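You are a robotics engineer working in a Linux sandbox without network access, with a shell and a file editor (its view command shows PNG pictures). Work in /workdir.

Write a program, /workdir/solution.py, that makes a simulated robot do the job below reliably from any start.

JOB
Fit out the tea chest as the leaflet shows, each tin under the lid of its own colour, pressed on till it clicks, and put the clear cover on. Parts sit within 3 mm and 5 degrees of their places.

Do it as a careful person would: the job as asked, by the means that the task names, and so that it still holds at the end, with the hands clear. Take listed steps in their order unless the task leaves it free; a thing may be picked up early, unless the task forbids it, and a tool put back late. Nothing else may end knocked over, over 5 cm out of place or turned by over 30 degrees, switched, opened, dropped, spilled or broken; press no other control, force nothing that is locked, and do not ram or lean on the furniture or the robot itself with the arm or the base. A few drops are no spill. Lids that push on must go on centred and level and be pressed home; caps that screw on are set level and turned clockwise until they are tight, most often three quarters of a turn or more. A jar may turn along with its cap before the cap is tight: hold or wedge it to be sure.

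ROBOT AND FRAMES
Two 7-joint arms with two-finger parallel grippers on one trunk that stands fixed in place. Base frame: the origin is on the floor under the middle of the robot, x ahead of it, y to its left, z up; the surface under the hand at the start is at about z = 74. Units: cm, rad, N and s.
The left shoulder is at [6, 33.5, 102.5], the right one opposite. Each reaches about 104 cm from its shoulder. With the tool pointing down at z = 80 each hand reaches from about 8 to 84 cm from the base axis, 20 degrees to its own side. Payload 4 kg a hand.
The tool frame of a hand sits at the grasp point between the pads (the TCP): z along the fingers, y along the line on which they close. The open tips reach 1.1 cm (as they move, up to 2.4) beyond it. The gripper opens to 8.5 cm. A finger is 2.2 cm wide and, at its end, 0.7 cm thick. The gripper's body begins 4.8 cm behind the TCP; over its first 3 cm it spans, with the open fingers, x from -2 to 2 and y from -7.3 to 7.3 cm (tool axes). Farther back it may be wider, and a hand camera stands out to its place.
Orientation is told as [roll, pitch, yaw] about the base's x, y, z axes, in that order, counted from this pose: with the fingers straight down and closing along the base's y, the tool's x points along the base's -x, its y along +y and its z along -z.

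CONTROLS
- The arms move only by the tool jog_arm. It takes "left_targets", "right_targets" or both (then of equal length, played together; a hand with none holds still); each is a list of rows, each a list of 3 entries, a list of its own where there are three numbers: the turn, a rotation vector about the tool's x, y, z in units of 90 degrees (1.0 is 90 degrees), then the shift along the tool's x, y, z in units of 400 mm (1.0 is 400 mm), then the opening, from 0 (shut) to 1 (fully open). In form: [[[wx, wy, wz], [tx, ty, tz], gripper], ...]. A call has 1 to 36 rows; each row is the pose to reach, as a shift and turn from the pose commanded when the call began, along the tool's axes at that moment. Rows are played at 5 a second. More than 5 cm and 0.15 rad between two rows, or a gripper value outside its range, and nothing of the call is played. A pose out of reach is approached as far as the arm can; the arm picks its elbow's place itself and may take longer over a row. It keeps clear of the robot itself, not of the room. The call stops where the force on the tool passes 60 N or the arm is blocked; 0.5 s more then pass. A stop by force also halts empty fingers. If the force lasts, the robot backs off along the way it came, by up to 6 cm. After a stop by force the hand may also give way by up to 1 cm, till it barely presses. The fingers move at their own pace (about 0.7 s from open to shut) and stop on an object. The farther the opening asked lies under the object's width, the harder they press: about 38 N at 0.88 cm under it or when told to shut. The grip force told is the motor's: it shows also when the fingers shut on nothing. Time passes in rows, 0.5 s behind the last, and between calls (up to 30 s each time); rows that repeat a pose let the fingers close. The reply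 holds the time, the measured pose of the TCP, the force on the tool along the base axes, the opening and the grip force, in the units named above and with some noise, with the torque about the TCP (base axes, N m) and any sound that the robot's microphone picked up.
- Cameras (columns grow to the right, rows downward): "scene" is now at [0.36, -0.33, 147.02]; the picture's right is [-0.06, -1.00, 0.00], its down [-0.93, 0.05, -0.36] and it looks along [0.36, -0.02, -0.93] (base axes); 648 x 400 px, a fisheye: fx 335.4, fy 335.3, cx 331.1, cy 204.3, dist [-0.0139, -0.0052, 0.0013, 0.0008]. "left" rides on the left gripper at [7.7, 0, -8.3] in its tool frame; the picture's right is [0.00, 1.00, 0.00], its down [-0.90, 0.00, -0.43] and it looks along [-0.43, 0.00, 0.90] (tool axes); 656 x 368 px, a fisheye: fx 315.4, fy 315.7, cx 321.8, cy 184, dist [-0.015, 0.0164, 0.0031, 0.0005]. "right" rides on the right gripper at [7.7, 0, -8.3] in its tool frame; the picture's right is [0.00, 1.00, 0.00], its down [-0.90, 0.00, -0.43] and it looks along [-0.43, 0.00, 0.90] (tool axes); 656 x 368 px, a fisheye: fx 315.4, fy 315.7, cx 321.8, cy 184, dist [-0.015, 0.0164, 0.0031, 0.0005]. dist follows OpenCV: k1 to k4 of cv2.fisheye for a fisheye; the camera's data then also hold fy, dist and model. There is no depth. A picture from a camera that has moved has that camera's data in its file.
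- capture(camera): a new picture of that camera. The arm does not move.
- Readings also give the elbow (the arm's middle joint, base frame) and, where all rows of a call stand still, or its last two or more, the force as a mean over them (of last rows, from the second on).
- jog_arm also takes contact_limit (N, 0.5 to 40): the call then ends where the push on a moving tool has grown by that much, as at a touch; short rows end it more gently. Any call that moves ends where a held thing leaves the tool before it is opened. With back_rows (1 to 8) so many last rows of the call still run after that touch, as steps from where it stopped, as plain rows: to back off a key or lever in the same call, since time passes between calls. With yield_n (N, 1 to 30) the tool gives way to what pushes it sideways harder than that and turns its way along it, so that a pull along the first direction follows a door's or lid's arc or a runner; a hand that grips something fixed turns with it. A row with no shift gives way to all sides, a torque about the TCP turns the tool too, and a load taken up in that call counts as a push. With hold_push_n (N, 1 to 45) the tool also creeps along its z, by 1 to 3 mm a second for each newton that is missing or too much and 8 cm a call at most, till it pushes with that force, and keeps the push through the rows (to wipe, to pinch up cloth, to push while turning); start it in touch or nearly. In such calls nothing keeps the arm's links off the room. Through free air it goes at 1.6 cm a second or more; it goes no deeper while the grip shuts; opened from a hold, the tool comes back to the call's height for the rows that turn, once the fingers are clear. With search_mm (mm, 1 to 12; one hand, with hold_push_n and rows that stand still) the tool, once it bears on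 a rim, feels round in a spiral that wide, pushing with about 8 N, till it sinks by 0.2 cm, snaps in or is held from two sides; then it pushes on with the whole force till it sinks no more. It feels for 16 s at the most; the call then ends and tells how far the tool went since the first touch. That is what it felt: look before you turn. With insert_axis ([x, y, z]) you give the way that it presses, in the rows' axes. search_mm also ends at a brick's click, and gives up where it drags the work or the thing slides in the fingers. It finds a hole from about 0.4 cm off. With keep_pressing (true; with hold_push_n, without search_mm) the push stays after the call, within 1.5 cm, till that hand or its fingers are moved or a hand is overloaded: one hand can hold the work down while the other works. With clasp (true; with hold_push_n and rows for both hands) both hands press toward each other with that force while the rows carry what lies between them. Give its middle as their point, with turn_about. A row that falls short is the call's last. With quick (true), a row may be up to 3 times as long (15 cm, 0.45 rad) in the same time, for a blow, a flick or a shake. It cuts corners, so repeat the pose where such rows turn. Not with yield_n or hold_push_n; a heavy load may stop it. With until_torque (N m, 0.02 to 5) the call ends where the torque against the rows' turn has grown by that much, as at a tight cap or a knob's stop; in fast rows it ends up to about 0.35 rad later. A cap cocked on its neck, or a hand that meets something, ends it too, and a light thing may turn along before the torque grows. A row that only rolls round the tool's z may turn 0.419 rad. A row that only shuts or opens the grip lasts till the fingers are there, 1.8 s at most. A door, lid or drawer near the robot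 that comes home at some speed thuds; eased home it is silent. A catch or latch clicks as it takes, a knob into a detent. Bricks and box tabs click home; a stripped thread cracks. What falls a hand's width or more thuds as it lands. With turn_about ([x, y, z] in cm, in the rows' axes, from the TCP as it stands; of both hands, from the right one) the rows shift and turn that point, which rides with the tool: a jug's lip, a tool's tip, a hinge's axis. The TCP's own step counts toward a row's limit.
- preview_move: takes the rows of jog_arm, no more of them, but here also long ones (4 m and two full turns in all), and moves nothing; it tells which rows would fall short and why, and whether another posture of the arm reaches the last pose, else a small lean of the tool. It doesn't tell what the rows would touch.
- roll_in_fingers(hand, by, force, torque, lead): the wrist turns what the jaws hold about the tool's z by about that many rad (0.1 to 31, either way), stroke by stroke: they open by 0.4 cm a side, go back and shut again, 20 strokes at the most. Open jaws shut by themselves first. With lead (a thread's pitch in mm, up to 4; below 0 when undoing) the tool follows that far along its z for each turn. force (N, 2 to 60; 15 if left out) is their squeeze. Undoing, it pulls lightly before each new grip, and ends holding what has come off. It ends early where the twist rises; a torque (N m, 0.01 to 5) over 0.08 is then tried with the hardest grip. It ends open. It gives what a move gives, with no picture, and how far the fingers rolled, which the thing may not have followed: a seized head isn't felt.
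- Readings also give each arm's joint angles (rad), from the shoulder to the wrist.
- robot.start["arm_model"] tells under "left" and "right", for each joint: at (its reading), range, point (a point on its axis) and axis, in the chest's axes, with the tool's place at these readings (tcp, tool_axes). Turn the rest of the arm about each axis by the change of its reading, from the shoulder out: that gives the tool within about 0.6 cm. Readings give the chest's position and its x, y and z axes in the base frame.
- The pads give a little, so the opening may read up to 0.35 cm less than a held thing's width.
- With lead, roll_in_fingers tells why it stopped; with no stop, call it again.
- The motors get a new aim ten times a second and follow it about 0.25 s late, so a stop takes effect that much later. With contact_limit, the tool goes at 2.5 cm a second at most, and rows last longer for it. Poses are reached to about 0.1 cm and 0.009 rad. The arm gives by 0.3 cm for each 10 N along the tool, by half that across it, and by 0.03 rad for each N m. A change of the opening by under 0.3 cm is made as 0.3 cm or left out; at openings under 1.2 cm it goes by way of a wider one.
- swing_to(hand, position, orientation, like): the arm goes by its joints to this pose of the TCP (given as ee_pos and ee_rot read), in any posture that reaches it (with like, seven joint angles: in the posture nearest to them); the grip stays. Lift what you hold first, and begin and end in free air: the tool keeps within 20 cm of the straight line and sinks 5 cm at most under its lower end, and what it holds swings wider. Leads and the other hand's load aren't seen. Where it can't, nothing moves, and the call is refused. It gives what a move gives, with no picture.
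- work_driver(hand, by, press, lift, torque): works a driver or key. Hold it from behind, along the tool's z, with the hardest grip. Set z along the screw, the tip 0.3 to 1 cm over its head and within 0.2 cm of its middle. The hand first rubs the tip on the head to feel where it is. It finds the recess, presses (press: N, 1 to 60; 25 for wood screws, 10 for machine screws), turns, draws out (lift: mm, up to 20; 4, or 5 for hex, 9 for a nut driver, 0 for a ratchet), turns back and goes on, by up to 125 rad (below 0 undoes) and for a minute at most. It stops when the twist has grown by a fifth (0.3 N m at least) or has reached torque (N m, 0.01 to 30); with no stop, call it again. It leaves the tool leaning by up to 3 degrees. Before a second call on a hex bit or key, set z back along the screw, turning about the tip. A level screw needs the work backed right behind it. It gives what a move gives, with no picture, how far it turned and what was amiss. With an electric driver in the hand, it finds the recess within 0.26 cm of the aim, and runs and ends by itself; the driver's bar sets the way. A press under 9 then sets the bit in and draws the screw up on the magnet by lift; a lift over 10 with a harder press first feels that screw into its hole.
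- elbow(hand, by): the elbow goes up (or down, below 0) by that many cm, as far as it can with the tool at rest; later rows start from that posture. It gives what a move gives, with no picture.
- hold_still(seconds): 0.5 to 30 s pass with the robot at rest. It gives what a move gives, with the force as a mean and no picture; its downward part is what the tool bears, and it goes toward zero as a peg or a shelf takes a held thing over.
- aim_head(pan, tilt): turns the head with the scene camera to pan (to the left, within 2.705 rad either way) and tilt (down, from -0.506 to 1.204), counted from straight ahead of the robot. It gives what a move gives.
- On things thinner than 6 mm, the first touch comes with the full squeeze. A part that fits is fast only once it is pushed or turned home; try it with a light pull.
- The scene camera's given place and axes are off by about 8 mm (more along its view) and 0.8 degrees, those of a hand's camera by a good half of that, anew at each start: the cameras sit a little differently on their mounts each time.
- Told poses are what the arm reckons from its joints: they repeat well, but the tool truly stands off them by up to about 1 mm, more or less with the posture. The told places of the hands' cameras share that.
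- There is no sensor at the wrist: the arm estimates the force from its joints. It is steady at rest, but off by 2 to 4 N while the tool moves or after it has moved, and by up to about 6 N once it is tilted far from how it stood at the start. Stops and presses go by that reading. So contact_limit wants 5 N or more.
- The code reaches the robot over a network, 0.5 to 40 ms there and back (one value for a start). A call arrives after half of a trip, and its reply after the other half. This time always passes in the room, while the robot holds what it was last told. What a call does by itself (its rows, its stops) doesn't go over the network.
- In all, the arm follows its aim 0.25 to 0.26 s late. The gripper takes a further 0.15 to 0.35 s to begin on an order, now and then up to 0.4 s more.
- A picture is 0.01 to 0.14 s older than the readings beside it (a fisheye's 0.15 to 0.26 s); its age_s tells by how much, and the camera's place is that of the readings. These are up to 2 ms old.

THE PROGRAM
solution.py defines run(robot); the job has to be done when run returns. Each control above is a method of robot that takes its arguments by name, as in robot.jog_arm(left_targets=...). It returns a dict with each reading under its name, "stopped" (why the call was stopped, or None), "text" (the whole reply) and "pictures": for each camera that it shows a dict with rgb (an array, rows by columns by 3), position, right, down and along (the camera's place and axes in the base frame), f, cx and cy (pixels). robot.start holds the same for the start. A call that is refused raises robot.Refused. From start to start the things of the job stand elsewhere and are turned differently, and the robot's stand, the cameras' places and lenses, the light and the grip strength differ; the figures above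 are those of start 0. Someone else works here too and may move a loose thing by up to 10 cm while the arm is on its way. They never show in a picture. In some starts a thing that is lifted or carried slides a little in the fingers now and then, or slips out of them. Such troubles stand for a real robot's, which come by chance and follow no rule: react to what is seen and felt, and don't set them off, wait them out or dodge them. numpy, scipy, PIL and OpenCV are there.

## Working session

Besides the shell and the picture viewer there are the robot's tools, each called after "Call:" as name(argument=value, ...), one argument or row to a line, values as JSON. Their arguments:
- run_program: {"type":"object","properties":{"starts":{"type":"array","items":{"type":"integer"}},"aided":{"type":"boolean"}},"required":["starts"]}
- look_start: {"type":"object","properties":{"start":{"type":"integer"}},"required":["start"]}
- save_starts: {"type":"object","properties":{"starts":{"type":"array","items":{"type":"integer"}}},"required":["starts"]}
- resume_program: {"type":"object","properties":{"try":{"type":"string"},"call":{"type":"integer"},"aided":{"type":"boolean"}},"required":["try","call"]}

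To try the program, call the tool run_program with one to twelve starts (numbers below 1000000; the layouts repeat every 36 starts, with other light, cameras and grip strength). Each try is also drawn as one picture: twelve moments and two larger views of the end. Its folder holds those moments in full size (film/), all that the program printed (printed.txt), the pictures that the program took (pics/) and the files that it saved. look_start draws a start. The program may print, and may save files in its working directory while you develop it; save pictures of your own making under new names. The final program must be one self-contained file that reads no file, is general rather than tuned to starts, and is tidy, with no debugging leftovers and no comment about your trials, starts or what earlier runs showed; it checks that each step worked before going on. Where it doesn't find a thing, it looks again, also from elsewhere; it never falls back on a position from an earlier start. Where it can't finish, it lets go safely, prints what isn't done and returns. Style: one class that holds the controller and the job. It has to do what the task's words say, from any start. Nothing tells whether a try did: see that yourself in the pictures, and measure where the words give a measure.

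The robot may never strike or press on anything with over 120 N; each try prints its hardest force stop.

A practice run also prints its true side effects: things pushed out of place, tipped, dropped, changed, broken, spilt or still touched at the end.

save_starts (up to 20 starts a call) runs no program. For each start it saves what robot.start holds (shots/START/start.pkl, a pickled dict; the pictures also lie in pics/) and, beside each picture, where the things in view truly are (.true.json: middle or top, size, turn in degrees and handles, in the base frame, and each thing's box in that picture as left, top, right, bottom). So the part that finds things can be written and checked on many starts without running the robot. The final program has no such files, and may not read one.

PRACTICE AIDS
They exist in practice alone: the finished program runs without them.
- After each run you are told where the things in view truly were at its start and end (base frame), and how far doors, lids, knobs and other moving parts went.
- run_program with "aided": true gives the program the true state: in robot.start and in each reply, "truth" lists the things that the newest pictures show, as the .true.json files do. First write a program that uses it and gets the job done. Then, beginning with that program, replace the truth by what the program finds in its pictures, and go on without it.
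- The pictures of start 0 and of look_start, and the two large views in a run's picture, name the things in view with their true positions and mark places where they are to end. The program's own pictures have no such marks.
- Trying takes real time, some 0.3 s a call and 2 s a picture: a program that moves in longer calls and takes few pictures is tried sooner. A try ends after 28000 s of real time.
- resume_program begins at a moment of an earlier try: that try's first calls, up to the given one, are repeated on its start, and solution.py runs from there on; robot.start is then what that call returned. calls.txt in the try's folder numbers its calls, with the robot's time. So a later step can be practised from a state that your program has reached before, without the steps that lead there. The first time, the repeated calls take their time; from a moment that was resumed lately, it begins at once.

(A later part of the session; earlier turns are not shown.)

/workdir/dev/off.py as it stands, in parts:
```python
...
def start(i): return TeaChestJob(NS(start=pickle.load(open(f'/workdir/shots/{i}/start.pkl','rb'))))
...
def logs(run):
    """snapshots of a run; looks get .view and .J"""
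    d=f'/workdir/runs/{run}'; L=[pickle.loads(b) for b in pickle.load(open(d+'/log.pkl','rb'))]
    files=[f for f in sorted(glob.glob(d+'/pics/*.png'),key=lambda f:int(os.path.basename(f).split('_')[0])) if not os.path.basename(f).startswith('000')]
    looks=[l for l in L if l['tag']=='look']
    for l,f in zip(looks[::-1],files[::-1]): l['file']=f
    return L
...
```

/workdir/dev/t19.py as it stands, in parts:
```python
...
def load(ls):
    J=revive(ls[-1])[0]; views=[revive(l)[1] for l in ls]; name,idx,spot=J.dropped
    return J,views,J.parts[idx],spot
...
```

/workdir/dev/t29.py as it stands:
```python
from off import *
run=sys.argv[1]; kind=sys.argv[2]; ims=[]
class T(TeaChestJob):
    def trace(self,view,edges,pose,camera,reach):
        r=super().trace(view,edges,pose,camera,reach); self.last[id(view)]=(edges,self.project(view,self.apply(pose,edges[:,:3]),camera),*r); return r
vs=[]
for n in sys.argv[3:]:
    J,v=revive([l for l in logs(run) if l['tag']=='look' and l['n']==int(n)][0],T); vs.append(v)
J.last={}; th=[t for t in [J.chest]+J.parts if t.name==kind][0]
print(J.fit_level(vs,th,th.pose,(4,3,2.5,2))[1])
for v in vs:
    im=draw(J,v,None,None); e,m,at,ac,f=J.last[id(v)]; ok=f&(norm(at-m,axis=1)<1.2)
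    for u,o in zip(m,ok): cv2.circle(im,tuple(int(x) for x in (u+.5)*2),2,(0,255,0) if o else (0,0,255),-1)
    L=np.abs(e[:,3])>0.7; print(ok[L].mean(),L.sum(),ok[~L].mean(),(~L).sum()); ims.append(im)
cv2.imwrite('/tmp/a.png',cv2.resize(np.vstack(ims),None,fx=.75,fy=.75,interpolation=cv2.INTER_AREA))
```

```bash
cd /workdir; dev/sum.sh 023_start{36,39,42,43,44,45,46,47} | grep -v "fitted out"; tail -25 runs/023_start44/log.txt | cut -c1-210
```

```text
#### 023_start36
  short@28 L4 .08,-.06; short@44 L4 .06,-.09; short@60 L4 .06,+.02; long@76 L4 .06,+.00; red tin@92 L4 .10,-.01; green tin@108 L4 .13,+.04; yellow tin@124 L4 .11,-.01; blue tin@140 L4 .06,+.01; white tin@156 L6 .20,+.05/.13,+.01; purple tin@184 L4 .11,+.02; red lid@200 L6 .20,+.03/.06,+.08; green lid@233 L4 .15,+.06; yellow lid@253 L6 .17,+.07/.03,+.08; blue lid@285 L4 .07,+.06; white lid@305 L6 .23,+.09/.04,+.09; purple lid@337 L4 .16,+.06; scoop@357 L4 .03,+.01; inspect@374 L4 .03,+.01/.15,-.00/.08,-.00/.07,+.01/.06,-.00/.16,-.02/.05,-.04; cover@382 L13 PD1 .11,-.07
#### 023_start39
      [217] t387 line_up>travel 19  stopped in row 9 (right hand): the held thing left the tool
   LOST green lid call 218 at (52.87 -19.66 88.80 | 14.6 -0.0 179.8)
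   FOUND green lid call 226 tilt 0 (50.29 -20.19 74.00 | 67.9 0.0 0.0) err[-0.01  0.01  0.05]
   cover (call 398) :: grip cover False change (0.00 0.00 0.00 | 0.0 -0.0 0.0)
  short@27 L4 .04,-.06; short@43 L4 .07,-.05; short@59 L4 .04,+.03; long@75 L4 .02,-.10; red tin@91 L5 .03,+.06; green tin@109 L4 .16,+.13; yellow tin@125 L4 .13,+.02; blue tin@141 L4 .09,+.03; white tin@157 L4 .14,+.10; purple tin@173 L4 .10,+.04; red lid@189 L4 .12,+.12; green lid@210 L11 .30,+.05/.05,+.00; yellow lid@258 L6 .19,+.08/.05,+.08; blue lid@290 L6 .17,+.07/.01,+.02; white lid@322 L6 .22,+.02/.03,+.04; purple lid@354 L4 .11,+.03; scoop@374 L4 .08,+.06; inspect@390 L4 .11,+.03/.07,+.04/.07,+.04/.01,+.03/.05,+.04/.11,+.04/.10,-.02; cover@398 L5 .03,+.02
#### 023_start42
      [82] t163 line_up>travel 16  stopped in row 8 (left hand): the held thing left the tool
   LOST long divider call 83 at (65.97 14.78 90.27 | 93.7 -0.1 -179.9)
   FOUND long divider call 91 tilt 0 (71.10 20.87 76.96 | -86.5 0.1 -0.1) err[-0.1  -0.14  0.06] -0.5deg
   FETCH left cost 0.7 w0.5 o2.9 g0.0 z[-0.  0. -1.]
   FOUND long divider call 110 tilt 0 (36.03 -0.07 74.00 | 134.8 -0.0 0.0) err[-0.07  0.03  0.  ] -0.2deg
      [133] t290 line_up>travel 13  stopped in row 1 (right hand): the held thing left the tool
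   LOST red tin call 134 at (72.23 -1.08 87.01 | 38.5 -5.8 180.0)
   FOUND red tin call 142 tilt 0 (71.95 -0.22 74.00 | 88.5 0.0 0.0) err[0.15 0.18 0.  ]
  short@27 L4 .02,-.07; short@43 L4 .06,-.02; short@59 L4 .12,-.02; long@75 L13 PD1 .04,-.00; red tin@126 L10 .11,-.02; green tin@162 L6 .21,+.05/.03,+.04; yellow tin@191 L4 .06,+.03; blue tin@207 L4 .06,+.07; white tin@223 L4 .07,+.02; purple tin@239 L4 .09,+.06; red lid@255 L6 .17,+.06/.08,+.04; green lid@288 L4 .17,+.09; yellow lid@309 L4 .14,+.12; blue lid@330 L4 .09,+.07; white lid@350 L4 .05,+.07; purple lid@370 L4 .04,+.06; scoop@390 L5 PD1 .09,-.02; inspect@418 L4 .07,+.04/.12,+.02/.13,+.02/.08,+.05/.05,+.04/.03,+.03/.08,-.03; cover@426 L4 .08,-.09
#### 023_start43
  short@28 L4 .03,-.06; short@44 L4 .10,-.05; short@60 L4 .06,-.05; long@76 L4 .13,-.06; red tin@92 L4 .03,-.02; green tin@108 L4 .12,-.03; yellow tin@124 L4 .05,-.01; blue tin@141 L4 .06,-.03; white tin@157 L4 .12,-.02; purple tin@173 L4 .04,-.00; red lid@189 L4 .07,+.02; green lid@210 L6 .21,+.06/.05,+.05; yellow lid@242 L4 .13,+.07; blue lid@262 L5 .13,+.08; white lid@285 L6 .18,+.10/.09,+.06; purple lid@318 L4 .09,+.03; scoop@338 L4 .05,+.00; inspect@355 L4 .01,+.08/.09,+.10/.14,+.09/.11,+.08/.11,+.10/.10,+.08/.08,-.06; cover@363 L4 .15,-.11
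#### 023_start44
      [20] t47 survey>travel 15  left hand out of reach, approached as far as the arm can: row 4 (row 4: joint 1 at its end (1 is at the shoul
      [22] t48 survey>travel 23  left hand out of reach, approached as far as the arm can: row 1 (row 1: joint 1 at its end (1 is at the shoul
      [24] t50 survey>travel 20  left hand out of reach, approached as far as the arm can: row 9 (row 9: joint 1 at its end (1 is at the shoul
      [26] t54 look_at>travel 10  left hand out of reach, approached as far as the arm can: row 7 (row 7: joint 1 at its end (1 is at the shoul
      [42] t84 look_at>travel 6  left hand out of reach, approached as far as the arm can: row 3 (row 3: joint 1 at its end (1 is at the shoul
      [50] t99 line_up>travel 17  left hand out of reach, approached as far as the arm can: row 12 (row 12: joint 1 at its end (1 is at the sho
      [52] t100 lower>move 6  left hand out of reach, approached as far as the arm can: row 1 (row 1: joint 1 at its end (1 is at the shoul
   Stopped: row 1 steps farther than a row can; nothing moved
  short@27 L4 .08,-.01; short@43 L2 PD1 
#### 023_start45
   red lid (call 188) :: grip red lid False change (0.00 0.00 0.00 | 0.0 -0.0 -0.0)
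  short@26 L4 .03,+.07; short@42 L4 .04,+.02; short@58 L4 .05,-.01; long@74 L4 .08,-.13; red tin@90 L4 .04,+.03; green tin@106 L4 .04,-.06; yellow tin@123 L4 .14,+.01; blue tin@140 L4 .09,+.05; white tin@156 L4 .13,+.00; purple tin@172 L4 .05,+.03; red lid@188 L5 .07,+.03; green lid@211 L4 .10,+.17; yellow lid@231 L4 .16,+.07; blue lid@251 L4 .14,+.07; white lid@271 L4 .11,+.06; purple lid@291 L4 .07,+.05; scoop@311 L7 PD1 .13,+.00; inspect@343 L4 .05,+.05/.05,+.06/.15,+.06/.14,+.05/.11,+.05/.08,+.07/.10,+.01; cover@351 L5 .03,-.04
#### 023_start46
  short@28 L4 .04,-.07; short@44 L4 .12,-.05; short@61 L4 .07,-.03; long@77 L4 .02,-.07; red tin@94 L4 .14,+.03; green tin@110 L4 .16,+.06; yellow tin@126 L4 .07,+.11; blue tin@142 L4 .05,+.06; white tin@158 L4 .16,+.04; purple tin@174 L4 .11,+.05; red lid@190 L4 .09,+.03; green lid@211 L4 .13,+.03; yellow lid@231 L4 .08,+.06; blue lid@251 L4 .11,+.09; white lid@271 L5 .15,+.05; purple lid@293 L4 .15,+.07; scoop@313 L4 .04,-.01; inspect@330 L4 .10,+.02/.11,+.01/.07,+.00/.09,+.00/.13,+.01/.13,+.01/.05,-.05; cover@338 L4 .04,-.11
#### 023_start47
      [319] t552 line_up>travel 25  stopped in row 4 (right hand): the held thing left the tool
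   LOST scoop call 320 at (69.09 -4.90 89.06 | 99.8 -0.5 179.7)
   FOUND scoop call 328 tilt 0 (69.35 -1.46 74.00 | 104.5 -0.0 0.0) err[-0.05  0.14  0.  ] -0.5deg
  short@27 L4 .07,-.03; short@43 L4 .11,+.01; short@59 L4 .04,-.04; long@75 L4 .04,-.08; red tin@91 L4 .11,+.01; green tin@107 L4 .07,+.04; yellow tin@123 L4 .13,+.01; blue tin@139 L4 .12,+.00; white tin@155 L6 .07,+.05; purple tin@175 L4 .12,+.02; red lid@191 L4 .15,+.04; green lid@212 L4 .11,+.02; yellow lid@232 L4 .14,+.01; blue lid@252 L4 .13,+.09; white lid@272 L4 .11,+.10; purple lid@292 L4 .09,+.11; scoop@312 L12 .03,+.08; inspect@351 L4 .13,+.01/.13,+.03/.12,+.04/.15,-.00/.10,+.04/.12,+.04/.03,+.03; cover@359 L5 .12,-.09
    fit short divider 1.00 (64.94 33.38 75.80 | -115.7 -0.0 0.0) err[ 0.04 -0.02  0.  ] 0.3deg
    search yellow tin 0.87 (82.20 33.40 74.00 | 169.7 -0.0 0.0) err[0.5 0.1 0. ]
    fit yellow tin 1.00 (81.84 33.48 74.00 | 169.7 -0.0 0.0) err[0.14 0.18 0.  ]
    fit yellow tin 1.00 (81.83 33.49 74.00 | 169.7 -0.0 0.0) err[0.13 0.19 0.  ]
    search blue tin 0.74 (45.88 35.24 74.00 | 3.0 -0.0 0.0) err[-0.22  0.04  0.  ]
    fit blue tin 1.00 (46.03 35.00 74.00 | 3.0 -0.0 0.0) err[-0.07 -0.2   0.  ]
    fit blue tin 1.00 (46.03 35.00 74.00 | 3.0 -0.0 0.0) err[-0.07 -0.2   0.  ]
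    plan short divider left cost 5.0 pick (64.94 33.38 80.14 | -115.7 -0.0 0.0)
  [46] t92 grab>travel 6  L [64.94 33.35 82.83] [-0.002, -0.003, -2.023] F[-1.2, -0.3, -0.7] w1.88 g0.2
  [47] t93 grab>move 6 {'contact_limit': 10} L [64.93 33.36 80.12] [-0.002, -0.002, -2.012] F[-0.7, 0.4, -0.6] w1.88 g0.0
  [48] t95 grab>set_opening 2  L [64.93 33.37 80.12] [-0.001, -0.002, -2.014] F[-0.6, 0.4, -0.7] w0.52 g39.9
  [49] t96 pick>move 3  L [64.95 33.36 82.17] [-0.002, -0.004, -2.012] F[0.0, -0.1, -0.2] w0.49 g39.3
  [50] t99 line_up>travel 17  L [58.62  6.33 86.22] [0.006, 0.008, -2.949] F[-0.3, 0.7, -1.1] w0.49 g40.1  !! left hand out of reach, approached as far as the arm can: row 12 (row 12: joint 1 at its end (1 is a
  [51] look left (line_up)
    fit chest 0.76 (57.58 1.93 74.00 | -89.2 -0.0 0.0) err[ 0.08 -0.07  0.  ] 0.8deg
    fit chest 0.72 (57.58 1.94 74.00 | -89.2 -0.0 0.0) err[ 0.08 -0.06  0.  ] 0.8deg
  [52] t100 lower>move 6  L [58.73  6.21 86.2 ] [0.004, 0.008, -2.948] F[-0.6, 0.8, -1.5] w0.49 g39.2  !! left hand out of reach, approached as far as the arm can: row 1 (row 1: joint 1 at its end (1 is at the 
Stopped: row 1 steps farther than a row can; nothing moved
  [54] t105 put_down>travel 19  L [36.07 45.12 82.97] [0.0, 0.002, -2.62] F[-0.8, -0.6, -0.2] w0.49 g38.9
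  [55] t108 put_down>move 15 {'contact_limit': 12} L [35.99 45.03 78.33] [0.0, -0.002, -2.622] F[-0.2, 0.1, 0.2] w0.49 g38.8  !! stopped in row 15 (left hand): touch
  [56] t109 release>set_opening 2  L [36.   45.04 78.33] [0.0, -0.002, -2.622] F[0.1, 0.5, -1.0] w1.48 g0.0
  [57] t110 release>move 3  L [35.98 45.02 81.83] [0.0, -0.002, -2.622] F[-0.8, 0.4, -0.1] w1.48 g0.1
  [58] t113 park>travel 10  L [32.08 46.99 98.04] [-0.005, -0.006, -3.14] F[-2.1, 1.2, -0.2] w1.48 g0.1
Not done: short divider, short divider, long divider, red tin, green tin, yellow tin, blue tin, white tin, purple tin, red lid, green lid, yellow lid, blue lid, white lid, purple lid, scoop, cover
calls 58 cpu 11 robot time 113.0
```

```bash
cd /workdir/dev; python3 - <<'P'
from off import *
for run in ('023_start44','023_start45'):
  for l in logs(run):
    if l['tag']=='look' and l['n']<30: print(run,l['n'],l['camera'],np.array(l['state']['left_joint angles']),l['state']['left_elbow'],np.array(l['state']['right_joint angles']))
s=pickle.load(open('/workdir/shots/8/start.pkl','rb'))
print([(j['range'],np.round(j['axis'],2)) for j in s['arm_model']['left']['joints']] if 'joints' in s['arm_model']['left'] else s['arm_model']['left'])
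P
grep -E "^  \[(1|2|3|17|18|20|22|24)\]" ../runs/023_start44/log.txt | cut -c1-330
```

```text
023_start44 7 scene [ 1.31 -0.13  1.74  2.06  0.14  1.06  0.37] [5.99, 37.91, 144.31] [-0.36  0.05  0.14  2.04 -0.    1.05  0.5 ]
023_start44 10 right [ 1.31 -0.13  1.74  2.06  0.14  1.06  0.37] [6.0, 37.9, 144.31] [ 0.26  0.79 -0.58  1.31  0.43  1.17  2.04]
023_start44 12 right [ 1.31 -0.13  1.74  2.06  0.14  1.06  0.37] [6.0, 37.9, 144.31] [ 0.51  1.04 -0.21  0.66  0.18  1.46  0.74]
023_start44 14 right [ 1.31 -0.13  1.74  2.06  0.14  1.06  0.37] [6.0, 37.9, 144.31] [ 0.67  1.02  0.06  0.68 -0.05  1.44 -0.81]
023_start44 16 right [ 1.31 -0.13  1.74  2.06  0.14  1.06  0.37] [6.0, 37.9, 144.31] [ 0.88  0.73  0.4   1.33 -0.29  1.14 -2.17]
023_start44 19 left [ 3.02 -1.06  1.81  1.4   1.02  1.45  1.71] [42.19, 36.09, 123.7] [-0.37  0.05  0.14  2.04 -0.01  1.06  0.51]
023_start44 21 left [ 3.06 -1.2   1.64  1.26  1.19  1.62  1.28] [45.0, 34.79, 118.29] [-0.37  0.05  0.14  2.04 -0.01  1.06  0.51]
023_start44 23 left [ 3.06 -1.2   1.64  1.27  1.19  1.61  1.25] [44.89, 35.12, 118.4] [-0.37  0.05  0.14  2.04 -0.01  1.06  0.51]
023_start44 25 left [ 3.06 -1.19  1.64  1.32  1.19  1.59  0.08] [44.71, 34.9, 118.91] [-0.37  0.05  0.14  2.04 -0.01  1.06  0.51]
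023_start44 27 left [ 3.06 -1.23  1.66  0.58  1.02  1.51  0.77] [45.5, 35.13, 117.0] [-0.37  0.05  0.14  2.04 -0.01  1.06  0.51]
023_start44 29 left [ 2.76 -0.79  2.25  1.53  0.96  1.21 -1.9 ] [34.1, 42.58, 132.41] [-0.37  0.05  0.14  2.04 -0.01  1.06  0.51]
023_start45 7 scene [-1.07  0.08 -0.61  2.02  0.05  1.06  0.44] [6.89, 36.09, 144.42] [-0.33  0.05  0.18  2.04 -0.01  1.05  0.52]
023_start45 9 right [-1.07  0.08 -0.61  2.02  0.05  1.06  0.44] [6.89, 36.09, 144.42] [ 0.26  0.87 -0.52  1.1   0.41  1.27  2.1 ]
023_start45 11 right [-1.07  0.08 -0.61  2.02  0.05  1.06  0.44] [6.89, 36.09, 144.42] [ 0.36  1.04 -0.24  0.67  0.1   1.35  0.81]
023_start45 13 right [-1.07  0.08 -0.61  2.02  0.05  1.06  0.44] [6.89, 36.09, 144.42] [ 0.69  1.03  0.15  0.67 -0.02  1.35 -0.86]
023_start45 15 right [-1.07  0.08 -0.61  2.02  0.05  1.06  0.44] [6.89, 36.09, 144.42] [ 0.78  0.83  0.42  1.13 -0.32  1.24 -2.18]
023_start45 18 left [ 0.05  1.02 -1.07  1.14  0.86  1.42  1.87] [41.7, 32.0, 124.8] [-0.47  0.05  0.04  2.04 -0.01  1.05  0.51]
023_start45 20 left [ 0.19  1.1  -0.82  0.72  0.62  1.38  0.65] [42.8, 26.72, 122.01] [-0.47  0.05  0.04  2.04 -0.01  1.05  0.51]
023_start45 22 left [ 0.5   1.03 -0.47  0.74  0.54  1.36 -1.06] [37.99, 16.39, 124.3] [-0.47  0.05  0.04  2.04 -0.01  1.05  0.51]
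023_start45 24 left [ 0.46  0.8  -0.22  1.16  0.17  1.2  -2.45] [33.21, 20.19, 131.91] [-0.47  0.05  0.04  2.04 -0.01  1.05  0.51]
023_start45 26 left [ 0.35  1.08 -0.12  0.39  0.27  1.42 -2.17] [41.01, 20.9, 122.5] [-0.47  0.05  0.04  2.04 -0.01  1.05  0.51]
023_start45 28 left [ 0.14  1.02 -0.1   0.7   0.38  1.49 -1.82] [41.6, 28.39, 124.39] [-0.47  0.05  0.04  2.04 -0.01  1.05  0.5 ]
{'at': [-0.12095, 0.32952, -0.42307, 1.49103, 0.13753, 1.35071, 2.8304], 'range': [[-3.05433, 3.05433], [-2.19911, 2.19911], [-3.05433, 3.05433], [0.03491, 2.53073], [-3.05433, 3.05433], [-2.04204, 2.04204], [-3.05433, 3.05433]], 'point': [[6.0, 33.0, -12.84], [5.94, 33.53, 0.0], [12.62, 34.99, 19.91], [19.2, 35.2, 39.9], [38.38, 28.35, 35.42], [48.21, 25.16, 33.1], [48.21, 25.16, 16.36]], 'axis': [[0.0, 0.0, -1.0], [-0.1206, 0.9927, 0.0], [0.3213, 0.039, 0.9462], [0.2757, 0.952, -0.1329], [0.9287, -0.2995, -0.2187], [0.3072, 0.9517, 0.001], [-0.0001, 0.0011, -1.0]], 'slides': [False, False, False, False, False, False, False], 'tcp': [48.2, 25.18, 2.15], 'tool_axes': [[-1.0, 0.001, 0.0001], [0.001, 1.0, 0.0011], [-0.0001, 0.0011, -1.0]]}
  [1] t5 park>travel 21  L [33.26 45.39 98.8 ] [0.002, -0.002, 2.873] F[-1.0, 0.5, 0.3] w8.53 g0.0
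  [2] t6 park>travel 5  L [32.03 47.   98.02] [0.0, 0.003, 3.138] F[-0.8, -0.4, -0.3] w8.53 g0.1
  [3] t11 park>travel 21  R [ 33.77 -44.01  98.31] [-0.003, 0.002, -2.873] F[-1.2, -0.9, 0.5] w8.53 g0.0
  [17] t40 park>travel 18  R [ 31.86 -46.98  97.97] [-0.003, -0.001, 3.138] F[-0.5, 0.1, 0.1] w8.53 g0.1
  [18] t45 survey>travel 24  L [53.82  7.22 89.37] [0.003, 0.0, 0.253] F[-1.2, 0.5, -1.4] w8.53 g0.0
  [20] t47 survey>travel 15  L [56.53  5.72 89.41] [0.002, 0.002, 0.677] F[-2.4, -0.2, -0.4] w8.53 g0.1  !! left hand out of reach, approached as far as the arm can: row 4 (row 4: joint 1 at its end (1 is at the shoulder); short by 0.8 cm and 0.105 rad)
  [22] t48 survey>travel 23  L [56.62  5.72 89.41] [-0.005, 0.005, 0.712] F[-1.1, -0.9, 0.5] w8.53 g0.1  !! left hand out of reach, approached as far as the arm can: row 1 (row 1: joint 1 at its end (1 is at the shoulder); short by 0.5 cm and 0.087 rad)
  [24] t50 survey>travel 20  L [55.21  5.07 89.45] [-0.005, 0.005, 1.831] F[-1.0, -1.0, 0.3] w8.53 g0.0  !! left hand out of reach, approached as far as the arm can: row 9 (row 9: joint 1 at its end (1 is at the shoulder); short by 0.3 cm and 0.14 rad)
```

```bash
cd /workdir; sed -n '/=== cover/,/put_down/p' runs/023_start36/log.txt | grep -v "fit .* lid\|search" | cut -c1-190; echo; sed -n '/=== scoop/,/put_down/p' runs/023_start45/log.txt | grep -v "fit .* lid\|search"| cut -c1-190 | tail -22;  sed -n '/=== scoop/,/put_down/p' runs/023_start42/log.txt | grep  "plan"| cut -c1-190
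```

```text
=== cover (call 382)
    plan cover right cost 1.5 pick (77.25 -34.16 81.25 | -96.1 5.7 0.0)
  [383] t638 park>travel 21  L [32.65 45.31 97.56] [0.007, -0.002, 3.011] F[1.7, 0.1, -0.8] w8.48 g0.0
  [384] t639 park>travel 4  L [32.12 46.94 97.98] [0.0, 0.003, 3.136] F[2.6, -0.6, 1.6] w8.48 g0.0
  [385] t643 approach>travel 17  R [ 77.28 -33.99  87.55] [-0.003, 0.098, -1.677] F[0.7, -0.1, 1.3] w8.51 g0.2
  [386] look right (approach)
    fit cover 1.00 (79.74 -35.69 74.00 | -102.0 -0.0 0.0) err[0.04 0.01 0.  ] 0.0deg
    fit cover 1.00 (79.74 -35.69 74.00 | -102.1 -0.0 0.0) err[0.04 0.01 0.  ] -0.1deg
    plan cover right cost 2.9 pick (79.56 -35.65 80.70 | 167.9 5.7 0.0)
  [387] t648 grab>travel 17  R [ 79.58 -35.75  82.6 ] [0.0, 0.103, 2.929] F[1.4, 0.0, 1.1] w8.05 g0.1
  [388] t649 grab>move 4 {'contact_limit': 10} R [ 79.52 -35.62  80.69] [0.0, 0.101, 2.928] F[1.2, -0.6, 0.7] w8.05 g0.1
  [389] t650 grab>set_opening 2  R [ 79.51 -35.59  80.71] [0.002, 0.103, 2.93] F[1.2, 1.6, 1.6] w5.99 g31.4
  [390] t652 pick>move 3  R [ 79.56 -35.65  82.76] [0.0, 0.098, 2.93] F[1.7, 0.9, -3.4] w5.99 g31.1
  [391] t658 line_up>travel 21  R [55.29  2.66 90.96] [0.0, 0.099, -2.937] F[0.4, -0.1, -4.3] w5.99 g31.2
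  [392] look right (line_up)
    fit cover 1.00 (55.50 2.70 84.10 | -78.3 -0.0 -0.1) err[ 0.01  0.01 -0.1 ] -0.3deg
    fit cover 1.00 (55.49 2.70 84.08 | -78.3 -0.0 -0.1) err[-0.    0.   -0.12] -0.3deg
    fit cover 1.00 (55.49 2.70 84.06 | -78.3 -0.0 -0.1) err[-0.01  0.   -0.14] -0.3deg
    grip cover True change (0.00 0.00 0.00 | 0.0 0.0 0.0)
    fit chest 0.42 (50.73 1.64 74.00 | -78.8 -0.0 0.0) err[0.03 0.04 0.  ] 0.2deg
    fit chest 0.42 (50.73 1.64 74.00 | -78.8 -0.0 0.0) err[0.03 0.04 0.  ] 0.2deg
  [393] t660 look_at>travel 6  R [49.65  1.39 95.48] [-0.003, 0.295, -2.939] F[0.0, 0.5, -2.8] w5.99 g31.9
  [394] look right (look_at)
    fit chest 0.65 (50.72 1.58 74.00 | -78.7 -0.0 0.0) err[ 0.02 -0.02  0.  ] 0.3deg
    fit chest 0.65 (50.72 1.58 74.00 | -78.7 -0.0 0.0) err[ 0.02 -0.02  0.  ] 0.3deg
    fit chest 0.08 (66.64 16.86 74.00 | -105.3 -0.0 0.0) err[15.94 15.26  0.  ] -26.3deg
    fit chest 0.03 (66.72 16.83 74.00 | -105.6 -0.0 0.0) err[16.02 15.23  0.  ] -26.6deg
  [395] t662 line_up>travel 5  R [55.45  2.5  92.59] [0.0, 0.107, -2.943] F[-0.2, 0.6, -1.6] w5.99 g31.3
  [396] look right (line_up)
    fit cover 0.91 (55.71 2.55 85.73 | -78.6 -0.0 0.3) err[-0.   -0.05 -0.17] -0.6deg
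    fit cover 0.91 (55.70 2.55 85.71 | -78.6 -0.0 0.3) err[-0.01 -0.05 -0.19] -0.6deg
    fit cover 0.91 (55.70 2.55 85.68 | -78.6 -0.0 0.3) err[-0.02 -0.06 -0.22] -0.6deg
    grip cover True change (0.00 0.00 0.00 | 0.0 -0.0 0.0)
    fit chest 0.43 (50.72 1.58 74.00 | -78.8 -0.0 0.0) err[ 0.02 -0.02  0.  ] 0.2deg
    fit chest 0.43 (50.72 1.58 74.00 | -78.8 -0.0 0.0) err[ 0.02 -0.02  0.  ] 0.2deg
  [397] t664 look_at>travel 5  R [49.62  1.39 95.56] [0.002, 0.299, -2.946] F[1.5, 0.6, -3.5] w5.99 g31.0
  [398] look right (look_at)
    fit chest 0.62 (50.75 1.61 74.00 | -78.6 -0.0 0.0) err[0.05 0.01 0.  ] 0.4deg
    fit chest 0.62 (50.74 1.60 74.00 | -78.7 -0.0 0.0) err[0.04 0.   0.  ] 0.3deg
    fit chest 0.08 (66.28 17.12 74.00 | 77.5 -0.0 0.0) err[15.58 15.52  0.  ] -23.5deg
    fit chest 0.08 (66.23 16.99 74.00 | 77.3 -0.0 0.0) err[15.53 15.39  0.  ] -23.7deg
  [399] t666 line_up>travel 5  R [55.49  2.52 94.03] [-0.002, 0.108, -2.943] F[2.1, 0.3, -2.8] w5.99 g31.5
  [400] look right (line_up)
    fit cover 1.00 (55.75 2.59 87.14 | -78.6 0.1 0.3) err[ 0.03 -0.02 -0.16] -0.6deg
    fit cover 1.00 (55.74 2.58 87.12 | -78.6 0.1 0.3) err[ 0.03 -0.03 -0.18] -0.6deg
    fit cover 0.09 (55.76 2.59 86.16 | -78.6 0.1 0.4) err[ 0.04 -0.02 -1.14] -0.6deg
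    grip cover True change (-0.00 0.00 0.00 | -0.0 -0.0 -0.0)
    fit chest 0.36 (50.70 1.60 74.00 | -78.8 -0.0 0.0) err[ 0. -0.  0.] 0.2deg
    fit chest 0.36 (50.70 1.60 74.00 | -78.8 -0.0 0.0) err[ 0. -0.  0.] 0.2deg
  [401] t668 look_at>travel 5  R [49.66  1.32 95.58] [0.0, 0.29, -2.946] F[-1.0, 1.2, -3.1] w5.99 g31.2
  [402] look right (look_at)
    fit chest 0.74 (50.75 1.61 74.00 | -78.8 -0.0 0.0) err[0.05 0.01 0.  ] 0.2deg
    fit chest 0.74 (50.75 1.61 74.00 | -78.8 -0.0 0.0) err[0.05 0.01 0.  ] 0.2deg
    fit chest 0.07 (66.35 17.08 74.00 | -101.5 -0.0 0.0) err[15.65 15.48  0.  ] -22.5deg
    fit chest 0.05 (66.37 17.10 74.00 | -101.1 -0.0 0.0) err[15.67 15.5   0.  ] -22.1deg
  [403] t670 line_up>travel 5  R [55.46  2.52 95.69] [-0.002, 0.107, -2.941] F[1.4, 0.5, -2.6] w5.99 g31.3
  [404] look right (line_up)
    fit cover 1.00 (55.73 2.59 88.84 | -78.5 0.1 0.4) err[ 0.01 -0.02 -0.16] -0.5deg
    fit cover 1.00 (55.72 2.58 88.82 | -78.5 0.1 0.4) err[ 0.   -0.03 -0.18] -0.5deg
    fit cover 1.00 (55.71 2.58 88.79 | -78.5 0.1 0.4) err[-0.01 -0.03 -0.21] -0.5deg
    grip cover True change (-0.00 0.00 0.00 | -0.0 0.0 -0.0)
    fit chest 0.35 (50.70 1.59 74.00 | -78.7 -0.0 0.0) err[ 0.   -0.01  0.  ] 0.3deg
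    fit chest 0.34 (50.70 1.59 74.00 | -78.7 -0.0 0.0) err[ 0.   -0.01  0.  ] 0.3deg
  [405] t672 look_at>travel 5  R [49.68  1.36 95.47] [0.003, 0.297, -2.944] F[1.5, 0.6, -3.4] w5.99 g31.2
  [406] look right (look_at)
    fit chest 0.61 (50.70 1.60 74.00 | -78.8 -0.0 0.0) err[0. 0. 0.] 0.2deg
    fit chest 0.64 (50.69 1.60 74.00 | -78.8 -0.0 0.0) err[-0.01  0.    0.  ] 0.2deg
    fit chest 0.08 (66.27 17.04 74.00 | -102.6 -0.0 0.0) err[15.57 15.44  0.  ] -23.6deg
    fit chest 0.07 (66.25 17.02 74.00 | -102.9 -0.0 0.0) err[15.55 15.42  0.  ] -23.9deg
  [407] t677 put_down>travel 16  R [ 53.89 -35.85  85.43] [0.0, 0.103, 2.882] F[1.3, 0.8, -2.6] w5.99 g31.1

=== scoop (call 311)
    plan scoop left cost 9.0 pick (80.06 8.78 77.34 | 165.2 34.4 0.0)
  [312] t557 park>travel 17  R [ 31.92 -46.96  98.02] [-0.004, -0.002, 3.14] F[0.7, 1.8, -1.3] w8.53 g0.0
  [313] t562 approach>travel 22  L [82.2   7.38 83.93] [-0.001, 0.602, 2.881] F[-0.4, -0.9, 1.7] w8.53 g0.1
  [314] look left (approach)
  [315] t564 look_at>travel 7  L [77.02 10.04 93.95] [0.005, 0.298, 2.885] F[-2.0, -0.9, 2.0] w8.53 g0.0
  [316] look left (look_at)
    plan scoop left cost 7.0 pick (79.78 8.17 77.38 | 164.0 22.9 0.0)
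  [317] t567 approach>travel 7  L [82.83  7.33 85.36] [-0.002, 0.4, 2.861] F[-1.5, -1.8, 1.5] w8.53 g0.0
  [318] look left (approach)
    fit scoop 0.94 (76.94 8.91 74.00 | 164.4 -0.0 0.0) err[-0.06  0.01  0.  ] 0.4deg
    fit scoop 0.90 (76.94 8.90 74.00 | 164.3 -0.0 0.0) err[-0.06  0.    0.  ] 0.3deg
    plan scoop left cost 7.0 pick (79.68 8.13 77.38 | 164.3 22.9 0.0)
  [319] t570 grab>travel 6  L [79.69  8.15 80.01] [0.0, 0.405, 2.868] F[-1.0, -2.6, 2.4] w2.96 g0.1
  [320] t571 grab>move 6 {'contact_limit': 10} L [79.62  8.15 77.38] [0.002, 0.396, 2.869] F[-1.8, -1.3, 2.0] w2.96 g0.0
  [321] t573 grab>set_opening 2  L [79.62  8.16 77.37] [0.002, 0.396, 2.869] F[-1.7, -1.2, 2.1] w1.2 g36.5
  [322] t574 pick>move 3  L [79.66  8.18 79.41] [0.002, 0.396, 2.869] F[-1.2, -1.4, -0.3] w1.2 g36.8
  [323] t578 put_down>travel 18  L [53.42 28.38 81.94] [-0.004, 0.403, -2.623] F[-1.4, -1.9, 1.4] w1.2 g36.9
    plan scoop left cost 6.6 pick (84.83 36.41 77.37 | 176.4 17.2 0.0)
    plan scoop left cost 6.6 pick (86.18 38.41 77.37 | 178.5 17.2 0.0)
```

```bash
cd /workdir/dev; sed -i 's/^J.last={};/J.last={}\nfor p in J.parts:\n    if p.pose is None and p.grip is not None: p.pose=v.tool@p.grip\n/; s/^ th=/th=/' t29.py; sed -i 's/^ th=/th=/' t29.py; python3 t29.py 023_start36 chest 392; cp /tmp/a.png /tmp/b.png; python3 t29.py 023_start36 chest 394; python3 -c "
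import cv2,numpy as np; cv2.imwrite('/tmp/a.png',np.vstack([cv2.imread('/tmp/b.png'),cv2.imread('/tmp/a.png')]))"
```

```text
0.4177777777777778
0.4177777777777778 225 0.9203539823008849 113
0.9894736842105263
1.0 55 0.9894736842105263 95
```

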